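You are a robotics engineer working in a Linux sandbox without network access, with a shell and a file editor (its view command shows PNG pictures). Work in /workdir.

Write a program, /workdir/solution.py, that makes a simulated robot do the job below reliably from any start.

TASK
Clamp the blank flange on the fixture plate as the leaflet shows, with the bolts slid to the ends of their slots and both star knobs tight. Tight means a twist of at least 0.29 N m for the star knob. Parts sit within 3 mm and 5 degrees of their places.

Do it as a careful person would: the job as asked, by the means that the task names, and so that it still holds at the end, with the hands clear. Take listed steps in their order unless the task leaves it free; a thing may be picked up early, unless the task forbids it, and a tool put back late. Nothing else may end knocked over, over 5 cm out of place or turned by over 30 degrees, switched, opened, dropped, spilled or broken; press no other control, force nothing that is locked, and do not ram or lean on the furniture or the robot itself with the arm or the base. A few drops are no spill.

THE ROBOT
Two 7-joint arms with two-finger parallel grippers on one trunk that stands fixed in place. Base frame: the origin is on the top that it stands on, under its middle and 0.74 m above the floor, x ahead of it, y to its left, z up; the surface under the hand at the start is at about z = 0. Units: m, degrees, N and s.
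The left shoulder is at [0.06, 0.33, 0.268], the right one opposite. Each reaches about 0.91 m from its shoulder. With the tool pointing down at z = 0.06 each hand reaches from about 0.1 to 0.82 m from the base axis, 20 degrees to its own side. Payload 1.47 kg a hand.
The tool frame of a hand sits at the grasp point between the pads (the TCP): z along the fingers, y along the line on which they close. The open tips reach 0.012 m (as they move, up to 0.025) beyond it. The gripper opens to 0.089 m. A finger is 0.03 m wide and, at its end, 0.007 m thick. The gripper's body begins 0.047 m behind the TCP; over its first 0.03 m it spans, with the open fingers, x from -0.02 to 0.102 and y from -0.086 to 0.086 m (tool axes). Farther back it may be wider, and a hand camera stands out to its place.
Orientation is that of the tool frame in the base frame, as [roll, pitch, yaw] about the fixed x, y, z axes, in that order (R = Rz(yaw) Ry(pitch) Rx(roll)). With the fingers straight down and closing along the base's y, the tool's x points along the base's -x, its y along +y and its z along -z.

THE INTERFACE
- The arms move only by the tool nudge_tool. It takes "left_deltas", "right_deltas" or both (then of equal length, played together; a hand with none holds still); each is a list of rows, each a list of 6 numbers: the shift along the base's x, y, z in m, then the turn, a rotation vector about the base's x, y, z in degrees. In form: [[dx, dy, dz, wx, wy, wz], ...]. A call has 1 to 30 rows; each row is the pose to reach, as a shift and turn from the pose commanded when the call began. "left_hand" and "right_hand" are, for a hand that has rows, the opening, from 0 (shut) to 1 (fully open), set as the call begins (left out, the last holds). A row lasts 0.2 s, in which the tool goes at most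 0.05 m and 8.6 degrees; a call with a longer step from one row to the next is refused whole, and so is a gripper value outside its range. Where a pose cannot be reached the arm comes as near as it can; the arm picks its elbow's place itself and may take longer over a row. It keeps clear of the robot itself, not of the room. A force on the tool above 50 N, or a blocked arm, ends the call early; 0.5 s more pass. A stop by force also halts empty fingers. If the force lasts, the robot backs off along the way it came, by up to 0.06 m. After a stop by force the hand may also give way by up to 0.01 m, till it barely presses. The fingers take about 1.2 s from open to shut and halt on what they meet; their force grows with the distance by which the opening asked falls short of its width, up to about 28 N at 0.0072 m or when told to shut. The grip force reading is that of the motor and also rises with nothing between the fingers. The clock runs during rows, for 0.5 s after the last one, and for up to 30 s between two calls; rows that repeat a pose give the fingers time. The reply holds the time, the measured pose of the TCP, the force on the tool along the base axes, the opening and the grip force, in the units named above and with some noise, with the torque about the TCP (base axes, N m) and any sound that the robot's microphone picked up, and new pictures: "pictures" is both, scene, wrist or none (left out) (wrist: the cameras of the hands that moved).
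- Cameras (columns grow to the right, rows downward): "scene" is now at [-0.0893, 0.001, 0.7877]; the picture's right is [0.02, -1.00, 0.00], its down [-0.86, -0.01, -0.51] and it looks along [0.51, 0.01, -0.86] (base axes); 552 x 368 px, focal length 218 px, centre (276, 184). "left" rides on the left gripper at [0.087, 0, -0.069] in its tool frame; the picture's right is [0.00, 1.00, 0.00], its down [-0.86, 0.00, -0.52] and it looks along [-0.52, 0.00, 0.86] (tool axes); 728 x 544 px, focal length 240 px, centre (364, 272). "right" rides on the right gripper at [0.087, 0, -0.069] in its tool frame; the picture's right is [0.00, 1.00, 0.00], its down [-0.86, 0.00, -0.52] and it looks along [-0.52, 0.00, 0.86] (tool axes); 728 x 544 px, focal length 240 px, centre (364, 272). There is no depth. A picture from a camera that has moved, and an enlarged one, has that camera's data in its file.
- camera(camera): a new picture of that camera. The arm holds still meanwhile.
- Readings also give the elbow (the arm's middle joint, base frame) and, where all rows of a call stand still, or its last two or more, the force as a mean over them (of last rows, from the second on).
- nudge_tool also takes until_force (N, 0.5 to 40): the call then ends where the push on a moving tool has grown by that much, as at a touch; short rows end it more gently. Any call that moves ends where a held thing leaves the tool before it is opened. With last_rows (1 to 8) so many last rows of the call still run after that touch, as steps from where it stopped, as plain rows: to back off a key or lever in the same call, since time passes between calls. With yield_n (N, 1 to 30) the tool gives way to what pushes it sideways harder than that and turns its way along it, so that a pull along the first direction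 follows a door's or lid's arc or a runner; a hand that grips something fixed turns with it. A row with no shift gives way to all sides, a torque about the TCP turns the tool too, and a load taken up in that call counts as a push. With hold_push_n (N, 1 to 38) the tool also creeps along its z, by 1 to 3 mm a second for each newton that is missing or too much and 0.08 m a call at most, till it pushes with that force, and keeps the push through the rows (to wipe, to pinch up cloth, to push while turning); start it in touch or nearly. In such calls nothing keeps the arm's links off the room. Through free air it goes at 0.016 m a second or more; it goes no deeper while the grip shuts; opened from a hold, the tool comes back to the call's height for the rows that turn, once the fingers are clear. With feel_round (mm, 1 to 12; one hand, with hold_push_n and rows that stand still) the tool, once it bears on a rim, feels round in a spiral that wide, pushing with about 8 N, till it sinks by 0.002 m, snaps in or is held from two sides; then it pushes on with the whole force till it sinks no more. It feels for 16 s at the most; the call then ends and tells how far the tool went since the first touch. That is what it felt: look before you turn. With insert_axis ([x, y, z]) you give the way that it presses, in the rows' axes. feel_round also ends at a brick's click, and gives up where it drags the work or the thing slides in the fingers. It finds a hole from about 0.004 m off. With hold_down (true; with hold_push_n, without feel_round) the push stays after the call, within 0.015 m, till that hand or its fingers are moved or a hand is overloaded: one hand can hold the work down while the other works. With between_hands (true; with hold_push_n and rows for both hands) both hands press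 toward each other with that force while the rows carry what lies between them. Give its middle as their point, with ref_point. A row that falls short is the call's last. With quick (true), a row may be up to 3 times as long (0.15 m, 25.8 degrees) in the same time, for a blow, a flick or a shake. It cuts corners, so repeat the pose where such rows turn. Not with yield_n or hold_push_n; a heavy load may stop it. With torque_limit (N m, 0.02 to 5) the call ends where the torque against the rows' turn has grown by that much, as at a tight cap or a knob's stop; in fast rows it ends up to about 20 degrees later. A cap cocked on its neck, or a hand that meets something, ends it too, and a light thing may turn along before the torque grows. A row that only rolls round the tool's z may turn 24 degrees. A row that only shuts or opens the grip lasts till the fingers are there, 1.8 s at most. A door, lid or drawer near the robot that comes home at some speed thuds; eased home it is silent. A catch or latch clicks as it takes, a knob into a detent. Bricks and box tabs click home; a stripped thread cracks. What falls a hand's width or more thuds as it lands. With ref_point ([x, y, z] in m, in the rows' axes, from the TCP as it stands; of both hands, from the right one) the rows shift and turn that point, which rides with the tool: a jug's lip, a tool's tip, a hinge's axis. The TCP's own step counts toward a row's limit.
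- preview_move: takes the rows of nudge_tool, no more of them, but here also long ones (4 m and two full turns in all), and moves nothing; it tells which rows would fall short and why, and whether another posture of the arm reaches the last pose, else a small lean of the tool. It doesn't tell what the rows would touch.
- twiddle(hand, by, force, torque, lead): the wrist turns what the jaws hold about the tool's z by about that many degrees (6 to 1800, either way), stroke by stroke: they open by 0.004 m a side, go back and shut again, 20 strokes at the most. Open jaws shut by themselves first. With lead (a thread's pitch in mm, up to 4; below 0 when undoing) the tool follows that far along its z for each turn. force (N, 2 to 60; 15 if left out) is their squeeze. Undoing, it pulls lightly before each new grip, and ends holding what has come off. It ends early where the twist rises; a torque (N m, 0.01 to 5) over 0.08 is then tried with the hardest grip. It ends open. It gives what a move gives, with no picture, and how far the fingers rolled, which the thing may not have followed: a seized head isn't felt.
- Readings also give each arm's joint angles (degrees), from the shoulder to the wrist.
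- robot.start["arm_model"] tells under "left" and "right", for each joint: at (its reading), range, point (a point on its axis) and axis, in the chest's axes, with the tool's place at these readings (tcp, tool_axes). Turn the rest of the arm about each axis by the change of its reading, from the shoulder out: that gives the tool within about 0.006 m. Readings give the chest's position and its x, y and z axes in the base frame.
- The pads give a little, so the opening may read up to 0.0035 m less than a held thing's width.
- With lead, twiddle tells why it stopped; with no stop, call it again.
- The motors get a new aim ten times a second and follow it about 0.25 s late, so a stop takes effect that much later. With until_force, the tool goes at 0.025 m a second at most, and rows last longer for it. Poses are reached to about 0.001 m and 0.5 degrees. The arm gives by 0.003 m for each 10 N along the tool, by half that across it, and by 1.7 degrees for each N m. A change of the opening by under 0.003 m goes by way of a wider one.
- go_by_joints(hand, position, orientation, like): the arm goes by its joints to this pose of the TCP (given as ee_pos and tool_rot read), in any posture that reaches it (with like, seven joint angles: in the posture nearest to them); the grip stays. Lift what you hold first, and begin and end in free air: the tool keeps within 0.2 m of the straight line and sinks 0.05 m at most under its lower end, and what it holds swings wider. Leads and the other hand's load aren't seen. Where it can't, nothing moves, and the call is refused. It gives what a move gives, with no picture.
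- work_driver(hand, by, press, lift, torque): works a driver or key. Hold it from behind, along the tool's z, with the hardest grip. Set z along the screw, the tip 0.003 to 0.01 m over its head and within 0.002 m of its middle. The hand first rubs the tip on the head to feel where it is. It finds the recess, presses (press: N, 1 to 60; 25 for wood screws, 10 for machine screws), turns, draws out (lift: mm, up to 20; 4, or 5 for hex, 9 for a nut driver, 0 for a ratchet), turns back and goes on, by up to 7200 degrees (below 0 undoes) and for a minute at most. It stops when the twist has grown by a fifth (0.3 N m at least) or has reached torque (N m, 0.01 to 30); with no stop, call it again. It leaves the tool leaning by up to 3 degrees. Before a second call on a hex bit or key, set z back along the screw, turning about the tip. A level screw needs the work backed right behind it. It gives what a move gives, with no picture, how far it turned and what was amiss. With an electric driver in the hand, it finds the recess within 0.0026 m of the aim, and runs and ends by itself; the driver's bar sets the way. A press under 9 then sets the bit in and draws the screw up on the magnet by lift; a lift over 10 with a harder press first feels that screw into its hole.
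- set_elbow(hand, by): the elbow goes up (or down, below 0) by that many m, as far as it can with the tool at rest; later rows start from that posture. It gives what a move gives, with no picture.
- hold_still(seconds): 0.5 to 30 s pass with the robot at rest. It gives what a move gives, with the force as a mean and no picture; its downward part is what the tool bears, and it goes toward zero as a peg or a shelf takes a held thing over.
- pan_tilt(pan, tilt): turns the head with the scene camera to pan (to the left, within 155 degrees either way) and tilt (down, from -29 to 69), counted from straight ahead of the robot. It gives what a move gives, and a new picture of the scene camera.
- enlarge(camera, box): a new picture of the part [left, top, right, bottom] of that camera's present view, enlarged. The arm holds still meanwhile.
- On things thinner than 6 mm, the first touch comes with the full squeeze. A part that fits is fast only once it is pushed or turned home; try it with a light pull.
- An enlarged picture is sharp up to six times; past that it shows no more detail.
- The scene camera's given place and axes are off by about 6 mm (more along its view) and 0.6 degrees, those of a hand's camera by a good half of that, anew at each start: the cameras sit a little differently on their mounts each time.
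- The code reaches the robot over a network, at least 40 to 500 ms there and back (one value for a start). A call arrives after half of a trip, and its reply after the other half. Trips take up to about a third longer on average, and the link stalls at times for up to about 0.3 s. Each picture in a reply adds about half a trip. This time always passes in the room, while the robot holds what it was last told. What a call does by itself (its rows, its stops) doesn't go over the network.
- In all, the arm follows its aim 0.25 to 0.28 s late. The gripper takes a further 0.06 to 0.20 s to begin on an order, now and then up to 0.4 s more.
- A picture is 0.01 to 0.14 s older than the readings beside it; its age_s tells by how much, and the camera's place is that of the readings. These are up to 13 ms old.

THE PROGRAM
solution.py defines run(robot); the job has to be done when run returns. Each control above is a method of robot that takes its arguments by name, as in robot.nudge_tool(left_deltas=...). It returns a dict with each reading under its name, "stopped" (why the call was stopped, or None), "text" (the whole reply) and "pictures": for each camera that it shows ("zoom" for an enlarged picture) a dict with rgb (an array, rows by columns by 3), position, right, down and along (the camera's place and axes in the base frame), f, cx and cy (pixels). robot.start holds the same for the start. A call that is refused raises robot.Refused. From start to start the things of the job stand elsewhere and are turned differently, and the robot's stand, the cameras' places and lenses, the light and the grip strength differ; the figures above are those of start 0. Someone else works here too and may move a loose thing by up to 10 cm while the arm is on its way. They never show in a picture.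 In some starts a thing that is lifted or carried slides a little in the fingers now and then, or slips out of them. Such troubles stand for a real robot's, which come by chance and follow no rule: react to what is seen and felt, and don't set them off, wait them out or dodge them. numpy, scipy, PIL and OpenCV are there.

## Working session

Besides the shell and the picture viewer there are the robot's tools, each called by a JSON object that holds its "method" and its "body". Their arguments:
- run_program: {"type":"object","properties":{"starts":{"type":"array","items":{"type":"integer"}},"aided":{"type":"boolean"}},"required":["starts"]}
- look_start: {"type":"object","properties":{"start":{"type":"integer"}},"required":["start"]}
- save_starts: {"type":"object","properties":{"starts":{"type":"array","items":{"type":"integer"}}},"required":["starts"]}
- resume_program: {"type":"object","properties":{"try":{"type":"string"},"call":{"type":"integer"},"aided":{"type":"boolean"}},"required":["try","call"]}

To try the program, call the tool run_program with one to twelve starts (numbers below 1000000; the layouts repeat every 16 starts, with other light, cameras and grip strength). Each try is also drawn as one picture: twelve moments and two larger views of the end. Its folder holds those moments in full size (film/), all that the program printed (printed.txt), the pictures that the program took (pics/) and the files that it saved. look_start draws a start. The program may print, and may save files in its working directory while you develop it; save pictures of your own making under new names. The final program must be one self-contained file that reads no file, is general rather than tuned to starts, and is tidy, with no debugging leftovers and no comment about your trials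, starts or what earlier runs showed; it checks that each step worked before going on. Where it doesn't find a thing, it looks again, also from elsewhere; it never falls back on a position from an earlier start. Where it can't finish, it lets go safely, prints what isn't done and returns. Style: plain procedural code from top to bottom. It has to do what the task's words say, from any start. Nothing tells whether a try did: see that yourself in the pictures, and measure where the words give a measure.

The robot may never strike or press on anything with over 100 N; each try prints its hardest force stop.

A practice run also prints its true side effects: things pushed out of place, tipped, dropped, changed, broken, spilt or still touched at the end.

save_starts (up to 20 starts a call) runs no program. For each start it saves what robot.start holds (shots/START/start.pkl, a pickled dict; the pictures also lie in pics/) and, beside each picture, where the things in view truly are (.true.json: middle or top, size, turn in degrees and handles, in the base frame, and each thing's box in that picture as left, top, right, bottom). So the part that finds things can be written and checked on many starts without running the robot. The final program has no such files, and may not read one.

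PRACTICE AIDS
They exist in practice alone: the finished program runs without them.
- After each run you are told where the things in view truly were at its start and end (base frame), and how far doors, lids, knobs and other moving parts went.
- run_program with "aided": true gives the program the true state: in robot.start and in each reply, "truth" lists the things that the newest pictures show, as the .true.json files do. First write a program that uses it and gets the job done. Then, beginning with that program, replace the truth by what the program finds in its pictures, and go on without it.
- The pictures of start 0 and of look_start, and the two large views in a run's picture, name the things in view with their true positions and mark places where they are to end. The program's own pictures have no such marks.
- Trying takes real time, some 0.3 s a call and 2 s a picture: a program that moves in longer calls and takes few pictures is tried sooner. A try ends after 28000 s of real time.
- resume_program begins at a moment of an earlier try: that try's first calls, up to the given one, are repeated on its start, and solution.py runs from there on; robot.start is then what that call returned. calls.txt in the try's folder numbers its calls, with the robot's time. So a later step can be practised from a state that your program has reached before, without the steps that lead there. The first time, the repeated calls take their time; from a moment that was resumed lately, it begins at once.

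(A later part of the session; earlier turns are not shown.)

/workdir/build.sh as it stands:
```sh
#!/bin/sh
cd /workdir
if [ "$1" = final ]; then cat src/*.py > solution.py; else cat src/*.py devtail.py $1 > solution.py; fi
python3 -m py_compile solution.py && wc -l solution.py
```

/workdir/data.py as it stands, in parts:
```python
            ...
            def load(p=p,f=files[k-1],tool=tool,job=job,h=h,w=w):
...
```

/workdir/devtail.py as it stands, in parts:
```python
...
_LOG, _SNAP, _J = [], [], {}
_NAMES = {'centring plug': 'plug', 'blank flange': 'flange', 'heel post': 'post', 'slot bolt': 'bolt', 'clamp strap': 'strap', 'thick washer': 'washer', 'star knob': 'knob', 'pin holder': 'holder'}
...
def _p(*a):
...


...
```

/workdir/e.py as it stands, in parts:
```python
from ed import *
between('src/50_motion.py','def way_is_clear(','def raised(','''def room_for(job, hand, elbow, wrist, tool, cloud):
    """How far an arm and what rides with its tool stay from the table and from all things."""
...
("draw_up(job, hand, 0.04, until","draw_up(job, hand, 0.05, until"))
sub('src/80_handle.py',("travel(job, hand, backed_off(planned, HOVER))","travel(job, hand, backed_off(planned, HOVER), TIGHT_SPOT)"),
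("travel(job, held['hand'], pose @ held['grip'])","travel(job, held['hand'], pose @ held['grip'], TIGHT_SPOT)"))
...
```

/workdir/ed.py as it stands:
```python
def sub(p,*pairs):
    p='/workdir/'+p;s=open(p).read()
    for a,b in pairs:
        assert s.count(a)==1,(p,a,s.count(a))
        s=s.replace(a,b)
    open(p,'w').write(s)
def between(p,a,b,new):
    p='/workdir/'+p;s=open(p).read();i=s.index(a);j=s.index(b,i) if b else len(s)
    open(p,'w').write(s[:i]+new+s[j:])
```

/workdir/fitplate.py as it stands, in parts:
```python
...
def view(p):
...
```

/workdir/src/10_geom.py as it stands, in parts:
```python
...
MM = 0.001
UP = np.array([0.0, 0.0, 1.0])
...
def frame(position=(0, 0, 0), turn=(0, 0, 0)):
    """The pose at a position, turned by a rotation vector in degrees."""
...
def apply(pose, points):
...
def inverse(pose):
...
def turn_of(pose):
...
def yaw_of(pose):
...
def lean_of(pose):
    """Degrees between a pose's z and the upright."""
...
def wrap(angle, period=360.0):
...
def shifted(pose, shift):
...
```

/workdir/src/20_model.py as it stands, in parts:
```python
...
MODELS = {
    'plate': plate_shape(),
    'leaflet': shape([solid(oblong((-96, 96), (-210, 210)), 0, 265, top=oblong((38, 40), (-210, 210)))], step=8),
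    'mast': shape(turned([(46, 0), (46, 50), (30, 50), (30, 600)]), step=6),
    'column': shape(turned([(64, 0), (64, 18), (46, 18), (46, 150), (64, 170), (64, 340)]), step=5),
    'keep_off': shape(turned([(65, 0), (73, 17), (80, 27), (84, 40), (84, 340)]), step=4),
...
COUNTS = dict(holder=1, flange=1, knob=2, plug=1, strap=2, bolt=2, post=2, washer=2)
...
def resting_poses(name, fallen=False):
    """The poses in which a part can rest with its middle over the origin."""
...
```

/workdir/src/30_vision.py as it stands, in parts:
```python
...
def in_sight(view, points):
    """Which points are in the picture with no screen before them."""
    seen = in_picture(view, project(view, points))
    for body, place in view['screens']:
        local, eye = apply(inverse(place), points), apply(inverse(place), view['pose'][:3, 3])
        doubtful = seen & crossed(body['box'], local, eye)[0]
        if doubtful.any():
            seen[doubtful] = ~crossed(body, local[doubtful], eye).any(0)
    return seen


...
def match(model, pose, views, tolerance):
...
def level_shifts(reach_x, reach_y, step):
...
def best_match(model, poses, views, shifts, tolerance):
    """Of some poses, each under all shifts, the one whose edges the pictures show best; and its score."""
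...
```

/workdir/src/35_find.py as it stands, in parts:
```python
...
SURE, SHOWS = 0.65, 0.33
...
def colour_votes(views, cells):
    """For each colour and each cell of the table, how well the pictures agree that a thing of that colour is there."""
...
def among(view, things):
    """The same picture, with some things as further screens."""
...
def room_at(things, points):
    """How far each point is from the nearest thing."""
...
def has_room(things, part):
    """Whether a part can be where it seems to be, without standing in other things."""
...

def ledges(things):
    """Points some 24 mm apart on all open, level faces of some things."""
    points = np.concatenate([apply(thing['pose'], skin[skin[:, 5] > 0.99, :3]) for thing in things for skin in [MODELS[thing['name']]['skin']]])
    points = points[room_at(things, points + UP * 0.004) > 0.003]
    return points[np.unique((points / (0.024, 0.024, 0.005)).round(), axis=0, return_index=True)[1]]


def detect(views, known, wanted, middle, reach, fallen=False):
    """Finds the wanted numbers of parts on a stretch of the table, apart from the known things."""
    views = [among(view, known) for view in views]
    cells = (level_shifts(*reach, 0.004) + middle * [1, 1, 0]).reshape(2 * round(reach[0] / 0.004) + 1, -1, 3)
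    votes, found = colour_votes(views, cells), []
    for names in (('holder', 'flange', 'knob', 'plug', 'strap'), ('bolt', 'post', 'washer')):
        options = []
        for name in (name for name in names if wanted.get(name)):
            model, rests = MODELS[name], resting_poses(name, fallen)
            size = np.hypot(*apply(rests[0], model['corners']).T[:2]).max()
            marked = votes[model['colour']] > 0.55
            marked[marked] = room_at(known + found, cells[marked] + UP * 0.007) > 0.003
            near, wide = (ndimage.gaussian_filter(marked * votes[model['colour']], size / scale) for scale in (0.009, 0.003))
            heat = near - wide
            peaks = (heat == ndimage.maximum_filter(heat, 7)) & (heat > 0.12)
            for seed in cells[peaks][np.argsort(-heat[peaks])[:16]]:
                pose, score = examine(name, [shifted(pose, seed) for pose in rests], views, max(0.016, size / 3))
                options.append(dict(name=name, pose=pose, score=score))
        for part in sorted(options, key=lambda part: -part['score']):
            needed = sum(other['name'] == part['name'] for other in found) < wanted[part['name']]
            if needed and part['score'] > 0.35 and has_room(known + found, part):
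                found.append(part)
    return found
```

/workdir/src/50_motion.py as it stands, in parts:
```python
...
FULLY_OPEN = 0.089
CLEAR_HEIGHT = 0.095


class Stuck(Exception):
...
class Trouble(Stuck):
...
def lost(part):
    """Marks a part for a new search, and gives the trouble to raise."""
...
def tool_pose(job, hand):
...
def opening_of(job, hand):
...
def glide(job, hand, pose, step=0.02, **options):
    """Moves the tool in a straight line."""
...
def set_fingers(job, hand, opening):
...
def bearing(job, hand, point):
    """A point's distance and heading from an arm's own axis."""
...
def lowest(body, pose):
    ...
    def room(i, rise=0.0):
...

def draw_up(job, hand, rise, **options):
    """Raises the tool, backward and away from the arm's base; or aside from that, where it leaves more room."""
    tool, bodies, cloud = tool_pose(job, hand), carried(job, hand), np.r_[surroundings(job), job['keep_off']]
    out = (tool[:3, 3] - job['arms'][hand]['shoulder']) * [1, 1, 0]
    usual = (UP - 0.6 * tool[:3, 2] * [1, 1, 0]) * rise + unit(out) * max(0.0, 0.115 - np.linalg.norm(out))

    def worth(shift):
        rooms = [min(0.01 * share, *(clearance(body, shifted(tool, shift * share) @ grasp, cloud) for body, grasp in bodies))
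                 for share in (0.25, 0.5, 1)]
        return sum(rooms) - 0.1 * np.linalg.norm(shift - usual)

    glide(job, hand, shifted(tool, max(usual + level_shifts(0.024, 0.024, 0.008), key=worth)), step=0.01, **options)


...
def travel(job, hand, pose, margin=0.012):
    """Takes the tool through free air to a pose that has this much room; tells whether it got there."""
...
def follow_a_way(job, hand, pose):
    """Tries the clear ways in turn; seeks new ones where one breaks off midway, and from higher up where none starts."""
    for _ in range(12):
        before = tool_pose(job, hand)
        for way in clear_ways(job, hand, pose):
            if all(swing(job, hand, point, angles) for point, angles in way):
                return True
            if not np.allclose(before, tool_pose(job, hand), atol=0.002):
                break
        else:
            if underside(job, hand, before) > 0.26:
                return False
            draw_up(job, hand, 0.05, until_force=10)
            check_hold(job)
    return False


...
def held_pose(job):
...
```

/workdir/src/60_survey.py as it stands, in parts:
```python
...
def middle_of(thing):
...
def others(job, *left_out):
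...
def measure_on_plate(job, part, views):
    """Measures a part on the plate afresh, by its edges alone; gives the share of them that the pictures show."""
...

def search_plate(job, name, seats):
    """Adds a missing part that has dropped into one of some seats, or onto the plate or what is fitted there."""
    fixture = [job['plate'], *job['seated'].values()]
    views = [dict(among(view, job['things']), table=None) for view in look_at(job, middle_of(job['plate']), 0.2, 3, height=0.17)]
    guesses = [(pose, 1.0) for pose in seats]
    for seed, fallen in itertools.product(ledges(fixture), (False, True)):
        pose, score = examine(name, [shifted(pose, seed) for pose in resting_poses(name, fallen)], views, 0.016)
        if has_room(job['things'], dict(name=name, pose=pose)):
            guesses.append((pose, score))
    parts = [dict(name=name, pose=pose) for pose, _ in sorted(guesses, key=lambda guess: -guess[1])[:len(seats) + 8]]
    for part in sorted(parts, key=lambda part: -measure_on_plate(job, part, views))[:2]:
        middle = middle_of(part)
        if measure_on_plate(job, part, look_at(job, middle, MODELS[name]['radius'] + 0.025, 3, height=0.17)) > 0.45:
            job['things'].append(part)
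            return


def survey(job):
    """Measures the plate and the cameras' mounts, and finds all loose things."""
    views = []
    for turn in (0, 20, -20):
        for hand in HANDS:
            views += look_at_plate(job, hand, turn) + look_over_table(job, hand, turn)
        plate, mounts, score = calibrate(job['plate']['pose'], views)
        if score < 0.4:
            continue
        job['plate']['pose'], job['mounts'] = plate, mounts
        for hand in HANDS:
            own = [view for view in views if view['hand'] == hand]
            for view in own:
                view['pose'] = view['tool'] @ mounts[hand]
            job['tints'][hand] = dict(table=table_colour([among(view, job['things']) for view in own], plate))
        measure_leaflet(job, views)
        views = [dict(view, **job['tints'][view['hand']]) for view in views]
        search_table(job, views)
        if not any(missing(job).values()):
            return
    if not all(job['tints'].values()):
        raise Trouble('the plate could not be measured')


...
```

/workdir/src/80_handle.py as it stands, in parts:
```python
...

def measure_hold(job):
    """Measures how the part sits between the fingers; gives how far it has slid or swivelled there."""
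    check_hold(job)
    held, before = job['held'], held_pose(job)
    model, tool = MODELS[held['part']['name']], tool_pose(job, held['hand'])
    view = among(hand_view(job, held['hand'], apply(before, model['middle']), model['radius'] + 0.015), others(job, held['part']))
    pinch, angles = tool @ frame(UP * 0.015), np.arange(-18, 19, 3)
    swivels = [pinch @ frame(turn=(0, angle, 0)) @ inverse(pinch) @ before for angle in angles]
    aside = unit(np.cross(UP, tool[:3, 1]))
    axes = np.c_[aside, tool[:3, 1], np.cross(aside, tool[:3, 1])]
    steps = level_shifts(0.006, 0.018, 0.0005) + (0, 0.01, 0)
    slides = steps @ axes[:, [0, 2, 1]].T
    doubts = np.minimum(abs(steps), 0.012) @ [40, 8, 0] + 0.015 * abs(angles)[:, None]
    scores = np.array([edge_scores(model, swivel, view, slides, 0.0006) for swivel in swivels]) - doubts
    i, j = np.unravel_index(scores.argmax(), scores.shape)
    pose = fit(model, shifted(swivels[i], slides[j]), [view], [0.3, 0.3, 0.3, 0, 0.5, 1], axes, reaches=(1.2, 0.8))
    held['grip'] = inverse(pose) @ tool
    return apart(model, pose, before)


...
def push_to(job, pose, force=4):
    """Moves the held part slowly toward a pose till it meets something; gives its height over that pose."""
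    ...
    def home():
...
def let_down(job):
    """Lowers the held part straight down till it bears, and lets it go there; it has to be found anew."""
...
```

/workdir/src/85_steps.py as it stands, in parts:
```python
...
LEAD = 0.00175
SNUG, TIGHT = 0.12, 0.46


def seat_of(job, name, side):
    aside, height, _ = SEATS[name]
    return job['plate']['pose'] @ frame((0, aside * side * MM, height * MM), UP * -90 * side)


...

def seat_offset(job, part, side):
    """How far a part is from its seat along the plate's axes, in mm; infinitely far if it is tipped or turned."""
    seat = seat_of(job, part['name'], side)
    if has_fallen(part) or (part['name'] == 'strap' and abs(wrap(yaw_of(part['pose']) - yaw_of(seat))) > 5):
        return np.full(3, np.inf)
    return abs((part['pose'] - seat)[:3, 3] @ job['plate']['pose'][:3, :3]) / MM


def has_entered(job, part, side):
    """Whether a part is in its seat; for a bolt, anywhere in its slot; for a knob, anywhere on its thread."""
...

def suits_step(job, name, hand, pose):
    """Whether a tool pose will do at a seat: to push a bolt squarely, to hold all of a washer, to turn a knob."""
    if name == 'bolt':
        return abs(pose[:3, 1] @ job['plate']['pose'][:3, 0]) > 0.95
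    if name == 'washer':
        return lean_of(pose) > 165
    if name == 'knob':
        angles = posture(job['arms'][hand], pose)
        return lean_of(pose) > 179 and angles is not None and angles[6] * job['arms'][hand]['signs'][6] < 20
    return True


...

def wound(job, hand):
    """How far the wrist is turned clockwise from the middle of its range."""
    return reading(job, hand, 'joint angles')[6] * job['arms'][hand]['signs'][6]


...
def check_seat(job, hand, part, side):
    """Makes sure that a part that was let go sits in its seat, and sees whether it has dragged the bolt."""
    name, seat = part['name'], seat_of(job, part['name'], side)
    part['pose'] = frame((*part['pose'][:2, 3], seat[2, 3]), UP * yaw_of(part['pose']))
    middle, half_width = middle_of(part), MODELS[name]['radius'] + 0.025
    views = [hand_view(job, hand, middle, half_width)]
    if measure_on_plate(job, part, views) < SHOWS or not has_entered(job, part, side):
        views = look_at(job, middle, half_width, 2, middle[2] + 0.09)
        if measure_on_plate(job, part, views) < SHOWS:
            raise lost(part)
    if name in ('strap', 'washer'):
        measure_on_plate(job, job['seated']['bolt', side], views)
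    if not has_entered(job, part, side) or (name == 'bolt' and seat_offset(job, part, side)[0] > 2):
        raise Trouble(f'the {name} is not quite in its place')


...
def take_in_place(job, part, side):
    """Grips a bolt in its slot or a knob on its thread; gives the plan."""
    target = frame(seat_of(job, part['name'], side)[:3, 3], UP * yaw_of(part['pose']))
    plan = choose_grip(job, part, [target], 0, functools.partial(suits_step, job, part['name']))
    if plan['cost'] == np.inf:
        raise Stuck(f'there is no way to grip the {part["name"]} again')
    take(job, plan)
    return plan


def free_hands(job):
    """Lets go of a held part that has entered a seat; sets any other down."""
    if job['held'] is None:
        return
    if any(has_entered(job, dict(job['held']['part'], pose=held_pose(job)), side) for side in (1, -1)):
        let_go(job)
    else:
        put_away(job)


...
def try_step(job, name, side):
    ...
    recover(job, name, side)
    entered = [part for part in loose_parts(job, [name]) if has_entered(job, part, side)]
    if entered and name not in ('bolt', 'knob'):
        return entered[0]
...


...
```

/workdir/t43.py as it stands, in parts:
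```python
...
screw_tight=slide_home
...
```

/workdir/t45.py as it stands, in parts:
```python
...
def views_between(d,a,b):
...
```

View /workdir/pics/m.png

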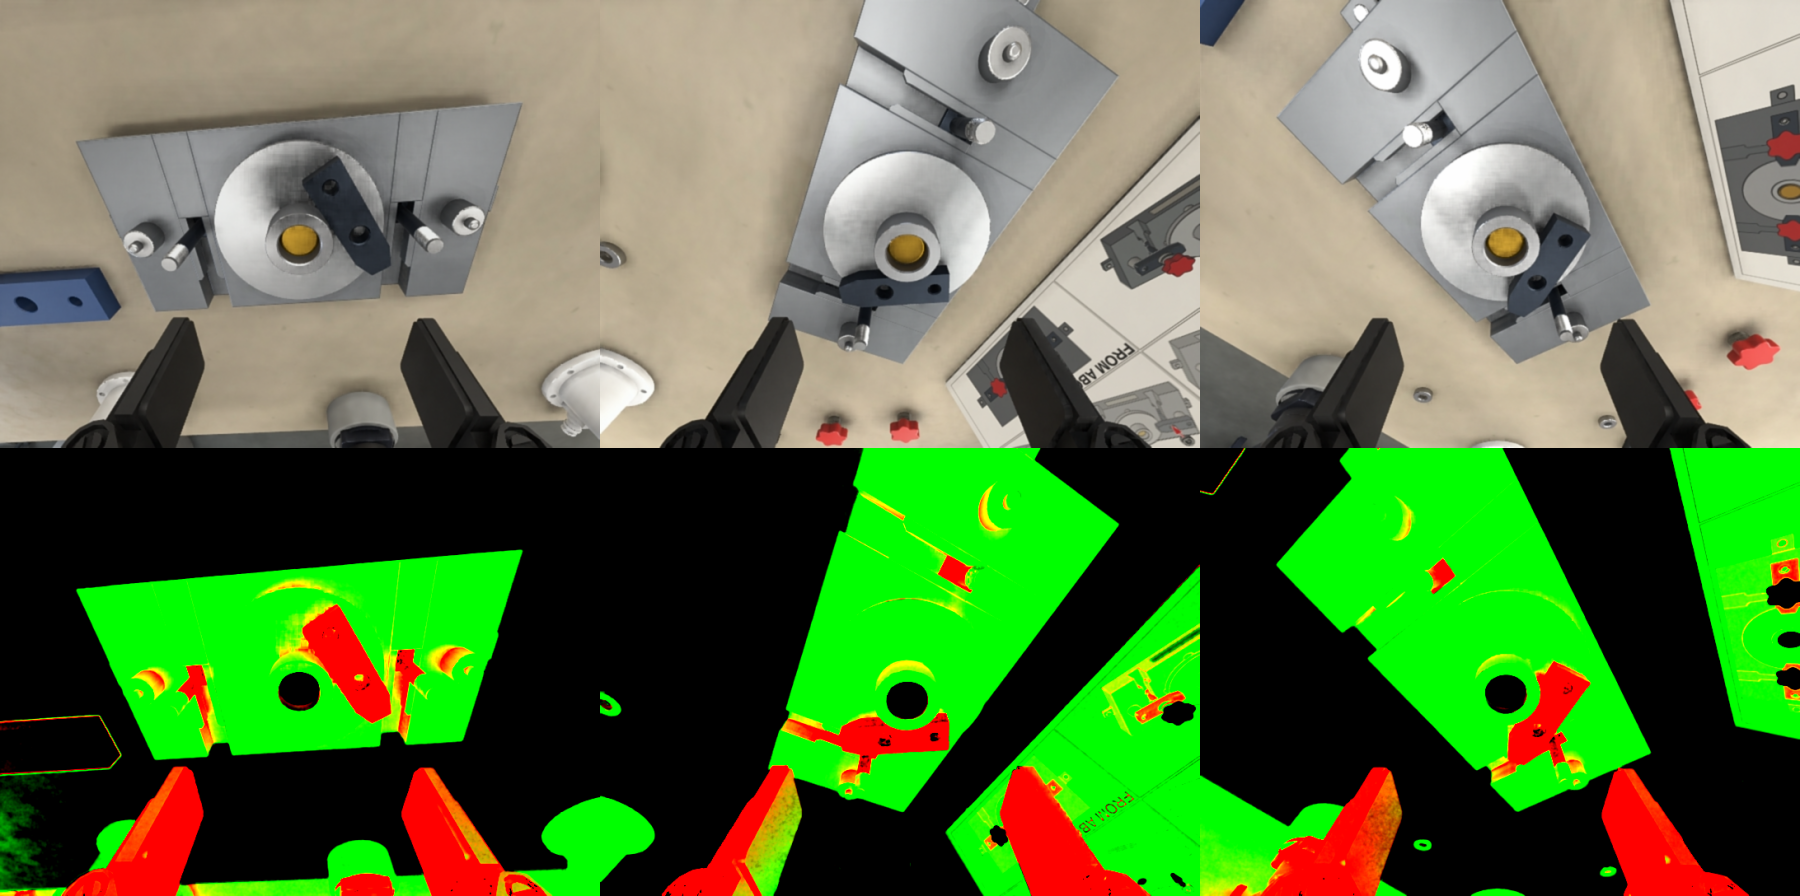

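```bash
cd /workdir && cat drop.py; python3 - <<'EOF'
import pickle,numpy as np
np.set_printoptions(precision=4,suppress=True,linewidth=200)
L=pickle.load(open('runs/028_start2059/log.pkl','rb'))
for i in (238,239,257,258):
    n,kw,r=L[i];print(i,n,np.round(kw['right_deltas'][-1],4),len(kw['right_deltas']),r['right_ee_pos'],r['right_contact_force'],r['text'][:300].replace('\n',' | '))
# force while lifting, all parts
import glob
F={}
for d in glob.glob('runs/02[78]_*'):
    L=pickle.load(open(d+'/log.pkl','rb'))
    for i,(n,kw,r) in enumerate(L[:-1]):
        for h in('left','right'):
            if kw.get(h+'_hand')==0 and r.get(h+'_ee_pos',[0,0,1])[2]<0.08 and h+'_contact_force' in L[i+1][2]:
                F.setdefault(round(r[h+'_gripper_width']*200)/200,[]).append((r[h+'_contact_force'][2],L[i+1][2][h+'_contact_force'][2]))
for w,v in sorted(F.items()):
    v=np.array(v);print(w,len(v),'max before',v[:,0].max(),'mean after',v[:,1].mean().round(1),'max change',(v[:,0]-v[:,1]).max().round(1))
EOF
```

```text
# ---- deliberate drops
_lift, _slide, _DONE = lift, slide_home, set()


def _drop(job, hand):
    w = opening_of(job, hand)
    set_fingers(job, hand, w + 0.03)
    glide(job, hand, shifted(tool_pose(job, hand), UP * 0.06))
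    set_fingers(job, hand, 0)
    _p('DROPPED', job['held']['part']['name'], [(t['centre'], t['tilt'], t['yaw']) for t in _LOG[-1][2].get('truth') or [] if _NAMES.get(t['name']) == job['held']['part']['name']])
    check_hold(job)


def lift(job):
    _lift(job)
    name, hand = job['held']['part']['name'], job['held']['hand']
    rng = np.random.default_rng(int(job['robot'].start['left_ee_pos'][0] * 1e4) + len(_DONE))
    if name in _DONE or name not in _SAB or bearing(job, hand, tool_pose(job, hand)[:3, 3])[0] < 0.22:
        return
    _DONE.add(name)
    if _SAB[name] == 'plate':
        spot = apply(job['plate']['pose'], (rng.choice([-1, 1]) * rng.uniform(0.035, 0.06), rng.choice([-1, 1]) * rng.uniform(0.07, 0.135), 0.075))
        travel(job, hand, shifted(tool_pose(job, hand), spot - held_pose(job)[:3, 3]), -0.003)
    else:
        tool = tool_pose(job, hand)
        pivot = frame(middle_of(dict(job['held']['part'], pose=held_pose(job))))
        turn = tool[:3, 1] * _SAB[name] * (1 if (frame(turn=tool[:3, 1] * 10) @ tool)[2, 0] > tool[2, 0] else -1)
        glide(job, hand, pivot @ frame(turn=turn) @ inverse(pivot) @ tool)
    _drop(job, hand)


def slide_home(job, seat):
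    if 'slide' in _DONE or 'slide' not in _SAB:
        return _slide(job, seat)
    _DONE.add('slide')
    nudge(job, job['held']['hand'], [0.03, 0, 0, 0, 0, 0], 8, until_force=8)
    raise Trouble('sabotage')


_SAB = dict(bolt=42, post=35, plug=45, washer='plate', slide=1)
238 nudge_tool [ 0.     0.    -0.042 -0.    -0.     0.   ] 30 [0.3401, -0.1218, 0.0907] [-1.0, 0.0, -2.4] time: 459.4 | left_ee_pos: [0.1644, 0.7157, 0.3299] | left_tool_rot: [-180.0, 0.2, 74.8] | left_contact_force: [0.4, 0.0, 0.1] | left_moment: [-0.01, -0.04, 0.0] | left_gripper_width: 0.0616 | left_gripper_force: 0.0 | left_joint angles: [-74.5, -15.3, -0.3, 116.0, -0.1, 79.5, 0.1] | left_elbow: [0.0533, 0.3042, 0.
239 nudge_tool [0. 0. 0. 0. 0. 0.] 3 [0.3368, -0.1207, 0.085] [3.1, -1.2, 2.9] time: 477.1 | left_ee_pos: [0.1644, 0.7157, 0.3299] | left_tool_rot: [-180.0, 0.2, 74.8] | left_contact_force: [0.3, -0.3, 0.1] | left_mean force: [0.06, -0.07, -0.01] | left_moment: [0.0, -0.02, 0.03] | left_gripper_width: 0.0616 | left_gripper_force: 0.3 | left_joint angles: [-74.4, -15.3, -0.3, 116.0, -0.1, 79.5
257 nudge_tool [0. 0. 0. 0. 0. 0.] 1 [0.3364, -0.1252, 0.0753] [1.9, -0.4, 0.0] time: 504.4 | left_ee_pos: [0.1644, 0.7157, 0.3299] | left_tool_rot: [-180.0, 0.2, 74.8] | left_contact_force: [0.0, -0.5, 0.6] | left_mean force: [0.03, -0.13, -0.32] | left_moment: [0.01, 0.04, 0.01] | left_gripper_width: 0.0616 | left_gripper_force: 0.0 | left_joint angles: [-74.4, -15.3, -0.3, 116.0, -0.1, 79.5
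258 nudge_tool [-0.024 -0.024  0.025  0.    -0.     0.   ] 5 [0.3202, -0.1384, 0.1017] [-14.5, -12.6, -0.7] time: 507.8 | left_ee_pos: [0.1644, 0.7156, 0.3299] | left_tool_rot: [-180.0, 0.2, 74.8] | left_contact_force: [0.1, -0.2, -0.4] | left_moment: [0.0, 0.02, 0.02] | left_gripper_width: 0.0616 | left_gripper_force: 0.1 | left_joint angles: [-74.4, -15.3, -0.3, 116.0, -0.1, 79.5, 0.1] | left_elbow: [0.0558, 0.3065, 0.
0.0 3 max before 1.3 mean after 0.3 max change 0.8
0.01 35 max before 1.3 mean after -0.9 max change 2.5
0.025 40 max before 3.1 mean after -0.9 max change 3.5
0.03 82 max before 8.0 mean after -1.6 max change 10.1
0.045 39 max before 3.3 mean after -0.6 max change 4.4
0.05 16 max before 2.3 mean after -3.9 max change 6.4
```

```bash
cd /workdir && python3 - <<'EOF'
import pickle,numpy as np
L=pickle.load(open('runs/028_start2059/log.pkl','rb'))
for i in list(range(236,243))+list(range(255,270)):
    n,kw,r=L[i]
    if 'right_ee_pos' not in r: continue
    T=[(t['name'][-5:],t['centre'],t['yaw'],t['tilt']) for t in r.get('truth') or [] if t['name'] in('clamp strap','slot bolt','heel post') and abs(t['centre'][1]+0.13)<0.05 and abs(t['centre'][0]-0.34)<0.03]
    print(i,n[:5],r['right_ee_pos'],r['right_tool_rot'],r['right_gripper_width'],r['right_contact_force'],r['right_moment'],T)
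print([l for l in L[239][2]['text'].split('\n') if not l.startswith(('left_','right_'))])
EOF
```

```text
236 nudge [0.34, -0.1207, 0.1238] [-180.0, 10.7, 90.3] 0.0278 [0.4, -0.9, -2.2] [-0.01, -0.01, -0.01] [('strap', [0.34, -0.125, 0.1], -90.0, 0), (' post', [0.34, -0.158, 0.042], -66.0, 0), (' bolt', [0.34, -0.117, 0.051], 90.0, 0)]
237 nudge [0.3401, -0.1207, 0.1241] [-180.0, 10.6, 90.3] 0.0278 [-0.4, -0.4, -2.0] [0.01, 0.0, 0.0] [('strap', [0.34, -0.125, 0.1], -90.0, 0), (' post', [0.34, -0.158, 0.042], -66.0, 0), (' bolt', [0.34, -0.117, 0.051], 90.0, 0)]
238 nudge [0.3401, -0.1218, 0.0907] [-180.0, 10.6, 90.3] 0.0278 [-1.0, 0.0, -2.4] [0.02, -0.01, 0.01] [('strap', [0.34, -0.126, 0.067], -90.0, 0), (' post', [0.34, -0.158, 0.042], -66.0, 0), (' bolt', [0.34, -0.117, 0.051], 90.0, 0)]
239 nudge [0.3368, -0.1207, 0.085] [179.7, 10.6, 93.8] 0.0278 [3.1, -1.2, 2.9] [-0.01, -0.04, 0.03] [('strap', [0.337, -0.125, 0.061], -86.0, 0), (' post', [0.34, -0.158, 0.042], -53.0, 0), (' bolt', [0.337, -0.117, 0.051], 92.0, 0)]
240 nudge [0.3365, -0.1211, 0.0851] [179.8, 10.7, 93.9] 0.0427 [0.1, 0.4, -0.1] [-0.03, -0.01, 0.0] [('strap', [0.337, -0.125, 0.061], -86.0, 0), (' post', [0.34, -0.158, 0.042], -54.0, 0), (' bolt', [0.337, -0.117, 0.051], 92.0, 0)]
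241 nudge [0.3357, -0.1174, 0.1328] [179.8, 10.6, 93.9] 0.0427 [0.1, 0.2, -0.5] [0.01, -0.02, -0.01] [('strap', [0.337, -0.125, 0.061], -86.0, 0), (' post', [0.34, -0.158, 0.042], -54.0, 0), (' bolt', [0.337, -0.117, 0.051], 92.0, 0)]
255 nudge [0.3369, -0.1257, 0.0807] [-179.8, 0.0, 94.0] 0.0417 [-0.1, -0.7, 0.0] [0.0, 0.01, 0.01] [('strap', [0.337, -0.125, 0.061], -86.0, 0), (' post', [0.34, -0.158, 0.042], -54.0, 0), (' bolt', [0.337, -0.117, 0.051], 92.0, 0)]
256 nudge [0.3359, -0.1256, 0.0753] [-179.8, 0.0, 94.0] 0.0417 [0.6, -0.1, -1.0] [0.0, -0.01, 0.0] [('strap', [0.337, -0.125, 0.061], -86.0, 0), (' post', [0.34, -0.158, 0.042], -54.0, 0), (' bolt', [0.337, -0.117, 0.051], 92.0, 0)]
257 nudge [0.3364, -0.1252, 0.0753] [-179.9, 0.0, 94.1] 0.028 [1.9, -0.4, 0.0] [0.02, -0.03, 0.04] [('strap', [0.336, -0.125, 0.061], -86.0, 0), (' post', [0.34, -0.158, 0.042], -54.0, 1), (' bolt', [0.337, -0.117, 0.051], 92.0, 0)]
258 nudge [0.3202, -0.1384, 0.1017] [178.8, -1.1, 94.0] 0.028 [-14.5, -12.6, -0.7] [-0.22, 0.25, 0.14] [('strap', [0.32, -0.135, 0.09], -86.0, 10), (' post', [0.34, -0.158, 0.042], -56.0, 0), (' bolt', [0.337, -0.117, 0.051], 91.0, 3)]
260 go_by [0.3195, -0.1388, 0.1226] [178.9, -1.1, 94.0] 0.028 [-0.1, 0.2, -2.3] [-0.04, 0.0, -0.04] [('strap', [0.32, -0.136, 0.111], -86.0, 10), (' post', [0.34, -0.158, 0.042], -56.0, 0), (' bolt', [0.336, -0.117, 0.051], 90.0, 0)]
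261 go_by [0.3402, -0.1246, 0.1197] [-179.9, 6.1, 90.2] 0.028 [0.1, -0.9, -2.9] [0.01, 0.03, 0.02] [('strap', [0.34, -0.123, 0.108], -90.0, 3), (' post', [0.34, -0.158, 0.042], -56.0, 0), (' bolt', [0.336, -0.117, 0.051], 90.0, 0)]
263 nudge [0.3403, -0.1245, 0.1148] [-179.9, 6.6, 89.7] 0.028 [-0.4, -0.4, -2.2] [0.01, -0.01, 0.01] [('strap', [0.34, -0.123, 0.103], -90.0, 2), (' post', [0.34, -0.158, 0.042], -56.0, 0), (' bolt', [0.336, -0.117, 0.051], 90.0, 0)]
264 nudge [0.3403, -0.1237, 0.1142] [179.6, 6.6, 90.2] 0.028 [-1.0, -0.3, -2.7] [-0.01, 0.03, 0.01] [('strap', [0.34, -0.122, 0.102], -90.0, 2), (' post', [0.34, -0.158, 0.042], -56.0, 0), (' bolt', [0.336, -0.117, 0.051], 90.0, 0)]
265 nudge [0.34, -0.1242, 0.109] [179.6, 6.6, 90.1] 0.028 [0.2, 0.0, -1.3] [0.01, 0.0, -0.01] [('strap', [0.34, -0.123, 0.097], -90.0, 2), (' post', [0.34, -0.158, 0.042], -56.0, 0), (' bolt', [0.336, -0.117, 0.051], 90.0, 0)]
266 nudge [0.3351, -0.1268, 0.0812] [179.7, 7.9, 89.7] 0.028 [0.4, 0.5, -1.9] [0.0, 0.04, -0.03] [('strap', [0.335, -0.126, 0.069], -90.0, 1), (' post', [0.34, -0.158, 0.042], -56.0, 0), (' bolt', [0.336, -0.117, 0.051], 89.0, 0)]
267 nudge [0.3383, -0.1271, 0.0733] [179.5, 8.3, 90.9] 0.028 [-0.5, 1.1, -2.5] [-0.01, -0.04, 0.04] [('strap', [0.338, -0.126, 0.061], -89.0, 1), (' post', [0.34, -0.158, 0.042], -56.0, 1), (' bolt', [0.337, -0.117, 0.051], 90.0, 0)]
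268 nudge [0.3386, -0.1269, 0.0731] [179.5, 8.2, 90.9] 0.0424 [1.4, 0.0, 0.4] [-0.02, 0.03, 0.01] [('strap', [0.339, -0.126, 0.061], -89.0, 0), (' post', [0.34, -0.158, 0.042], -56.0, 0), (' bolt', [0.337, -0.117, 0.051], 90.0, 1)]
269 nudge [0.3374, -0.124, 0.1231] [179.5, 8.2, 90.9] 0.0424 [-1.1, -0.7, -0.3] [0.04, 0.01, -0.01] [('strap', [0.339, -0.126, 0.061], -89.0, 0), (' post', [0.34, -0.158, 0.042], -56.0, 0), (' bolt', [0.337, -0.117, 0.051], 90.0, 1)]
['time: 477.1', "right joints allow a turn about the tool's z of: [220.0, -130.0]", 'the right tool went since the first touch: [-0.004, 0.0001, 0.0]', 'chest position: [0.0, -0.0001, 0.268]', 'chest axes: [[1.0, 0.0, 0.0], [0.0, 1.0, 0.0], [0.0, 0.0, 1.0]]', 'head pan, tilt: [0.0, 56.0]']
```

```bash
cd /workdir && python3 - <<'EOF'
from ed import *
sub('src/50_motion.py',
('''def draw_up(job, hand, rise, **options):
    """Raises the tool, backward and away from the arm's base; or aside from that, where it leaves more room."""''',
'''def draw_up(job, hand, rise):
    """Raises the tool, backward and away from the arm's base, or aside from that if it leaves more room; tells whether it went freely."""'''),
("    glide(job, hand, shifted(tool, max(usual + level_shifts(0.024, 0.024, 0.008), key=worth)), step=0.01, **options)",
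 "    return glide(job, hand, shifted(tool, max(usual + level_shifts(0.024, 0.024, 0.008), key=worth)), step=0.005, until_force=SNAG)"),
("draw_up(job, hand, 0.05, until_force=10)","draw_up(job, hand, 0.05)"),
("CLEAR_HEIGHT = 0.095\n","CLEAR_HEIGHT = 0.095\nSNAG = 16\n"))
between('src/80_handle.py','def lift(job):','def measure_hold','''def lift(job):
    """Lifts the held part and sees whether it has come along; from the fixture it goes straight up, as it may be on a bolt."""
    hand, height = job['held']['hand'], lowest(MODELS[job['held']['part']['name']], held_pose(job))
    if height > 0.008:
        free = glide(job, hand, shifted(tool_pose(job, hand), UP * max(CLEAR_HEIGHT - height, 0.025)), step=0.004, until_force=SNAG)
    else:
        free = draw_up(job, hand, 0.025)
    if measure_hold(job) > 0.012 or not free:
        let_down(job)


''')
between('src/85_steps.py','def seat_offset(','def suits_step','''def is_within(job, part, side, limits):
    """Whether a part is as near to its seat as the limits for its kind allow."""
    seat = seat_of(job, part['name'], side)
    angle = np.linalg.norm(turn_of(part['pose'] @ inverse(seat))) if part['name'] == 'strap' else lean_of(part['pose'])
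    offsets = abs((part['pose'] - seat)[:3, 3] @ job['plate']['pose'][:3, :3]) / MM
    return (np.r_[offsets, angle] < limits.get(part['name'], (3, 3, 3, 15))).all()


''')
sub('src/85_steps.py',
("SNUG, TIGHT = 0.12, 0.46\n","""SNUG, TIGHT = 0.12, 0.46

# How far from its seat a part may be (mm along the plate's axes, and degrees) when it has entered
# it, as a bolt anywhere in its slot or a knob anywhere on its thread; and when it is home.
ENTERED = dict(bolt=(75, 4, 4, 15), strap=(10, 3, 3, 18), washer=(4, 4, 4, 15), knob=(5, 5, 12, 15))
HOME = dict(ENTERED, bolt=(2, 4, 4, 15), strap=(2.5, 3, 3, 4))
"""),
("def wound(job, hand):",'''def square_up(job, side):
    """Swings the held strap about its post till it has pushed the bolt to the slot's end, and then back to straight."""
    post = frame(seat_of(job, 'post', side)[:3, 3])
    for beyond in (3 * side, 0):
        turn = wrap(yaw_of(seat_of(job, 'strap', side)) + beyond - yaw_of(held_pose(job)))
        push_to(job, post @ frame(turn=UP * turn) @ inverse(post) @ held_pose(job), force=6)


def wound(job, hand):'''),
("< SHOWS or not has_entered(job, part, side):","< SHOWS or not is_within(job, part, side, HOME):"),
("    if not has_entered(job, part, side) or (name == 'bolt' and seat_offset(job, part, side)[0] > 2):","    if not is_within(job, part, side, HOME):"),
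('"""Grips a bolt in its slot or a knob on its thread; gives the plan."""','"""Grips a part that has entered its seat; gives the plan."""'),
("has_entered(job, dict(job['held']['part'], pose=held_pose(job)), side)","is_within(job, dict(job['held']['part'], pose=held_pose(job)), side, ENTERED)"),
("if has_entered(job, part, side)]\n    if entered and name not in ('bolt', 'knob'):","if is_within(job, part, side, ENTERED)]\n    if entered and name not in ('bolt', 'strap', 'knob'):"),
("    if name == 'knob':\n        screw_tight(","    if name == 'strap':\n        square_up(job, side)\n    if name == 'knob':\n        screw_tight("))
between('src/35_find.py','def ledges(','def detect(','''def ledges(things, views, colour):
    """Points some 24 mm apart on the open, level faces of some things, where the pictures show a colour over them."""
    points = np.concatenate([apply(thing['pose'], skin[skin[:, 5] > 0.99, :3]) for thing in things for skin in [MODELS[thing['name']]['skin']]])
    points = points[(room_at(things, points + UP * 0.004) > 0.003) & (colour_votes(views, points[None])[colour, 0] > 0.55)]
    return points[np.unique((points / (0.024, 0.024, 0.005)).round(), axis=0, return_index=True)[1]]


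def settle(model, pose, views):
    """Tips and shifts a model step by step to where the pictures show it best, since a dropped part may lean on something."""
    steps = np.array(list(itertools.product(range(-2, 3), repeat=3))) / 2
    for tolerance in np.repeat([0.004, 0.002, 0.001], 4):
        middle = frame(apply(pose, model['middle']))
        turns = np.r_[[0 * UP], np.eye(3), -np.eye(3)] * np.degrees(1.5 * tolerance / model['radius'])
        pose, score = best_match(model, [middle @ frame(turn=turn) @ inverse(middle) @ pose for turn in turns], views, steps * tolerance, tolerance)
    return pose, score


''')
between('src/60_survey.py','def search_plate(','def survey(','''def search_plate(job, name, seats):
    """Adds a missing part that has dropped into one of some seats, or onto the plate or what is fitted there."""
    model = MODELS[name]
    views = [among(view, job['things']) for view in look_at(job, middle_of(job['plate']), 0.2, 3, height=0.17)]
    guesses = [best_match(model, [shifted(pose, seed) for pose in resting_poses(name, fallen)], views, level_shifts(0.016, 0.016, 0.004), 0.004)
               for seed in ledges([job['plate'], *job['seated'].values()], views, model['colour']) for fallen in (False, True)]
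    settled = [settle(model, pose, views)[0] for pose, _ in sorted(guesses, key=lambda guess: -guess[1])[:24]]
    poses = seats + [pose for pose in settled if has_room(job['things'], dict(name=name, pose=pose))]
    for pose in sorted(poses, key=lambda pose: -match(model, pose, views, 0.001))[:2]:
        part = dict(name=name, pose=pose)
        if measure_on_plate(job, part, look_at(job, middle_of(part), model['radius'] + 0.025, 3, height=0.17)) > 0.45:
            job['things'].append(part)
            return


''')
EOF
grep -n "has_entered\|seat_offset" src/*.py devtail.py t43.py
cat > drop2.py <<'EOF'


# ---- deliberate drops over the fixture
_lift, _fit_part, _DONE = lift, fit_part, {}


def _drop(job, hand, name):
    w = opening_of(job, hand)
    set_fingers(job, hand, w + 0.03)
    glide(job, hand, shifted(tool_pose(job, hand), UP * 0.06))
    held, job['held'] = job['held'], None
    things, job['things'] = job['things'], others(job, held['part'])
    a = _J['n']
    look_at(job, middle_of(job['plate']), 0.2, 3, height=0.17)
    b = _J['n']
    mine = [middle_of(t) for t in job['things'] if t['name'] == name]
    T = [t for t in _J.get('truth') or [] if _NAMES.get(t['name']) == name and all(np.linalg.norm(t['centre'] - m) > 0.008 for m in mine)]
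    if T and T[0]['centre'][2] > 0.018:
        look_at(job, np.array(T[0]['centre']), MODELS[name]['radius'] + 0.025, 3, height=0.17)
    _SNAP.append((a, ('sample', name, a, b, _J['n'], T), pickle.dumps({k: v for k, v in job.items() if k not in ('robot', 'now')})))
    _p('DROPPED', name, [(t['centre'], t['tilt'], t['yaw']) for t in T])
    job['things'] = things
    held['part']['pose'] = frame(_J['spot'])
    raise lost(held['part'])


def lift(job):
    _lift(job)
    name, hand = job['held']['part']['name'], job['held']['hand']
    seed = int(job['robot'].start['left_ee_pos'][0] * 1e4)
    rng = np.random.default_rng([seed, sum(_DONE.values())])
    chosen = _SETS[seed % len(_SETS)]
    if _DONE.get(name, 0) >= chosen.get(name, 0) or bearing(job, hand, tool_pose(job, hand)[:3, 3])[0] < 0.2 or lean_of(held_pose(job)) > 10:
        return
    _DONE[name] = _DONE.get(name, 0) + 1
    for _ in range(6):
        _J['spot'] = spot = apply(job['plate']['pose'], (rng.uniform(-0.06, 0.06), rng.uniform(-0.14, 0.14), 0.098))
        if travel(job, hand, shifted(tool_pose(job, hand), spot - held_pose(job)[:3, 3]), -0.003):
            _drop(job, hand, name)


def fit_part(job, name, side):
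    try:
        _fit_part(job, name, side)
    except Stuck as e:
        print('GAVE UP', name, side, e)
        free_hands(job)
        COUNTS[name] = sum(t['name'] == name for t in job['things'])
        if name in ('bolt', 'plug', 'flange'):
            raise
        job['seated'][name, side] = dict(name=name, pose=frame((0, 0, -1)))


_SETS = [dict(strap=2, washer=1, knob=1), dict(post=1, strap=1, washer=2, knob=1), dict(bolt=1, plug=1, strap=1, washer=1, knob=1), dict(post=1, flange=1, strap=1, washer=1, knob=1)]
EOF
cat > t49.py <<'EOF'
from t45 import *
d='runs/028_start2053'
job,V=views_between(d,213,317)
job['things']=[t for t in job['things'] if not(t['name']=='strap' and t['pose'][1,3]>-0.3)]
S=[v for v in V if 251<=v['call']<=257]
look_at=lambda *a,**k:S
import core
for name in ('strap',):
    t=time.time();n=len(job['things'])
    core.search_plate.__globals__['look_at']=look_at
    search_plate(job,name,[seat_of(job,name,1)]);print(time.time()-t,[(middle_of(p),yaw_of(p['pose']),lean_of(p['pose'])) for p in job['things'][n:]])
EOF
OMP_NUM_THREADS=1 python3 t49.py
```

```text
251.21877026557922 [(array([0.3488, 0.0306, 0.0605]), np.float64(-149.95544828389788), np.float64(2.0066374723130003))]
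```

```bash
cd /workdir && python3 - <<'EOF'
from ed import *
sub('src/60_survey.py',("""    model = MODELS[name]
    views = [among(view, job['things']) for view in look_at(job, middle_of(job['plate'])""","""    model, fixture = MODELS[name], [job['plate'], *job['seated'].values()]
    views = [among(view, fixture) for view in look_at(job, middle_of(job['plate'])"""),
("ledges([job['plate'], *job['seated'].values()], views,","ledges(fixture, views,"))
EOF
OMP_NUM_THREADS=1 python3 -m cProfile -s tottime t49.py | head -25
```

```text
205.88712215423584 [(array([0.3488, 0.0306, 0.0605]), np.float64(-149.95544828389788), np.float64(2.0066374723130003))]
         26922316 function calls (26905285 primitive calls) in 211.600 seconds

   Ordered by: internal time

   ncalls  tottime  percall  cumtime  percall filename:lineno(function)
   456294   52.523    0.000   76.329    0.000 20_model.py:52(crossed)
   913003   23.572    0.000   23.572    0.000 {method 'reduceat' of 'numpy.ufunc' objects}
   114528   20.443    0.000   26.935    0.000 30_vision.py:15(project)
    19107   14.551    0.001  125.877    0.007 30_vision.py:84(edge_scores)
   691124   13.452    0.000   27.431    0.000 _linalg.py:557(inv)
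   823036   11.530    0.000   12.042    0.000 10_geom.py:26(apply)
    38140    8.972    0.000    8.972    0.000 {remap}
    38226    6.574    0.000  119.765    0.003 30_vision.py:34(in_sight)
   716965    6.149    0.000    6.149    0.000 {method 'reduce' of 'numpy.ufunc' objects}
    19098    4.976    0.000   77.751    0.004 30_vision.py:123(colour_scores)
   114528    4.852    0.000    5.149    0.000 shape_base.py:380(stack)
    38217    2.588    0.000  131.628    0.003 30_vision.py:45(unhidden)
    19119    2.129    0.000    4.410    0.000 30_vision.py:52(facing_edges)
   691156    2.116    0.000    3.995    0.000 _linalg.py:207(_commonType)
    19098    1.826    0.000   61.616    0.003 30_vision.py:115(facing_skin)
   738562    1.732    0.000    1.732    0.000 {method 'astype' of 'numpy.ndarray' objects}
   691124    1.673    0.000   29.319    0.000 10_geom.py:30(inverse)
    82319    1.499    0.000    2.826    0.000 _linalg.py:2623(norm)
   691160    1.371    0.000    3.444    0.000 _ufunc_config.py:448(__enter__)
```

```bash
cd /workdir && python3 - <<'EOF'
from ed import *
sub('src/30_vision.py',("        local, eye = apply(inverse(place), points), apply(inverse(place), view['pose'][:3, 3])\n","        back = inverse(place)\n        local, eye = apply(back, points), apply(back, view['pose'][:3, 3])\n"))
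EOF
./build.sh drop2.py
```

```text
1893 solution.py
```

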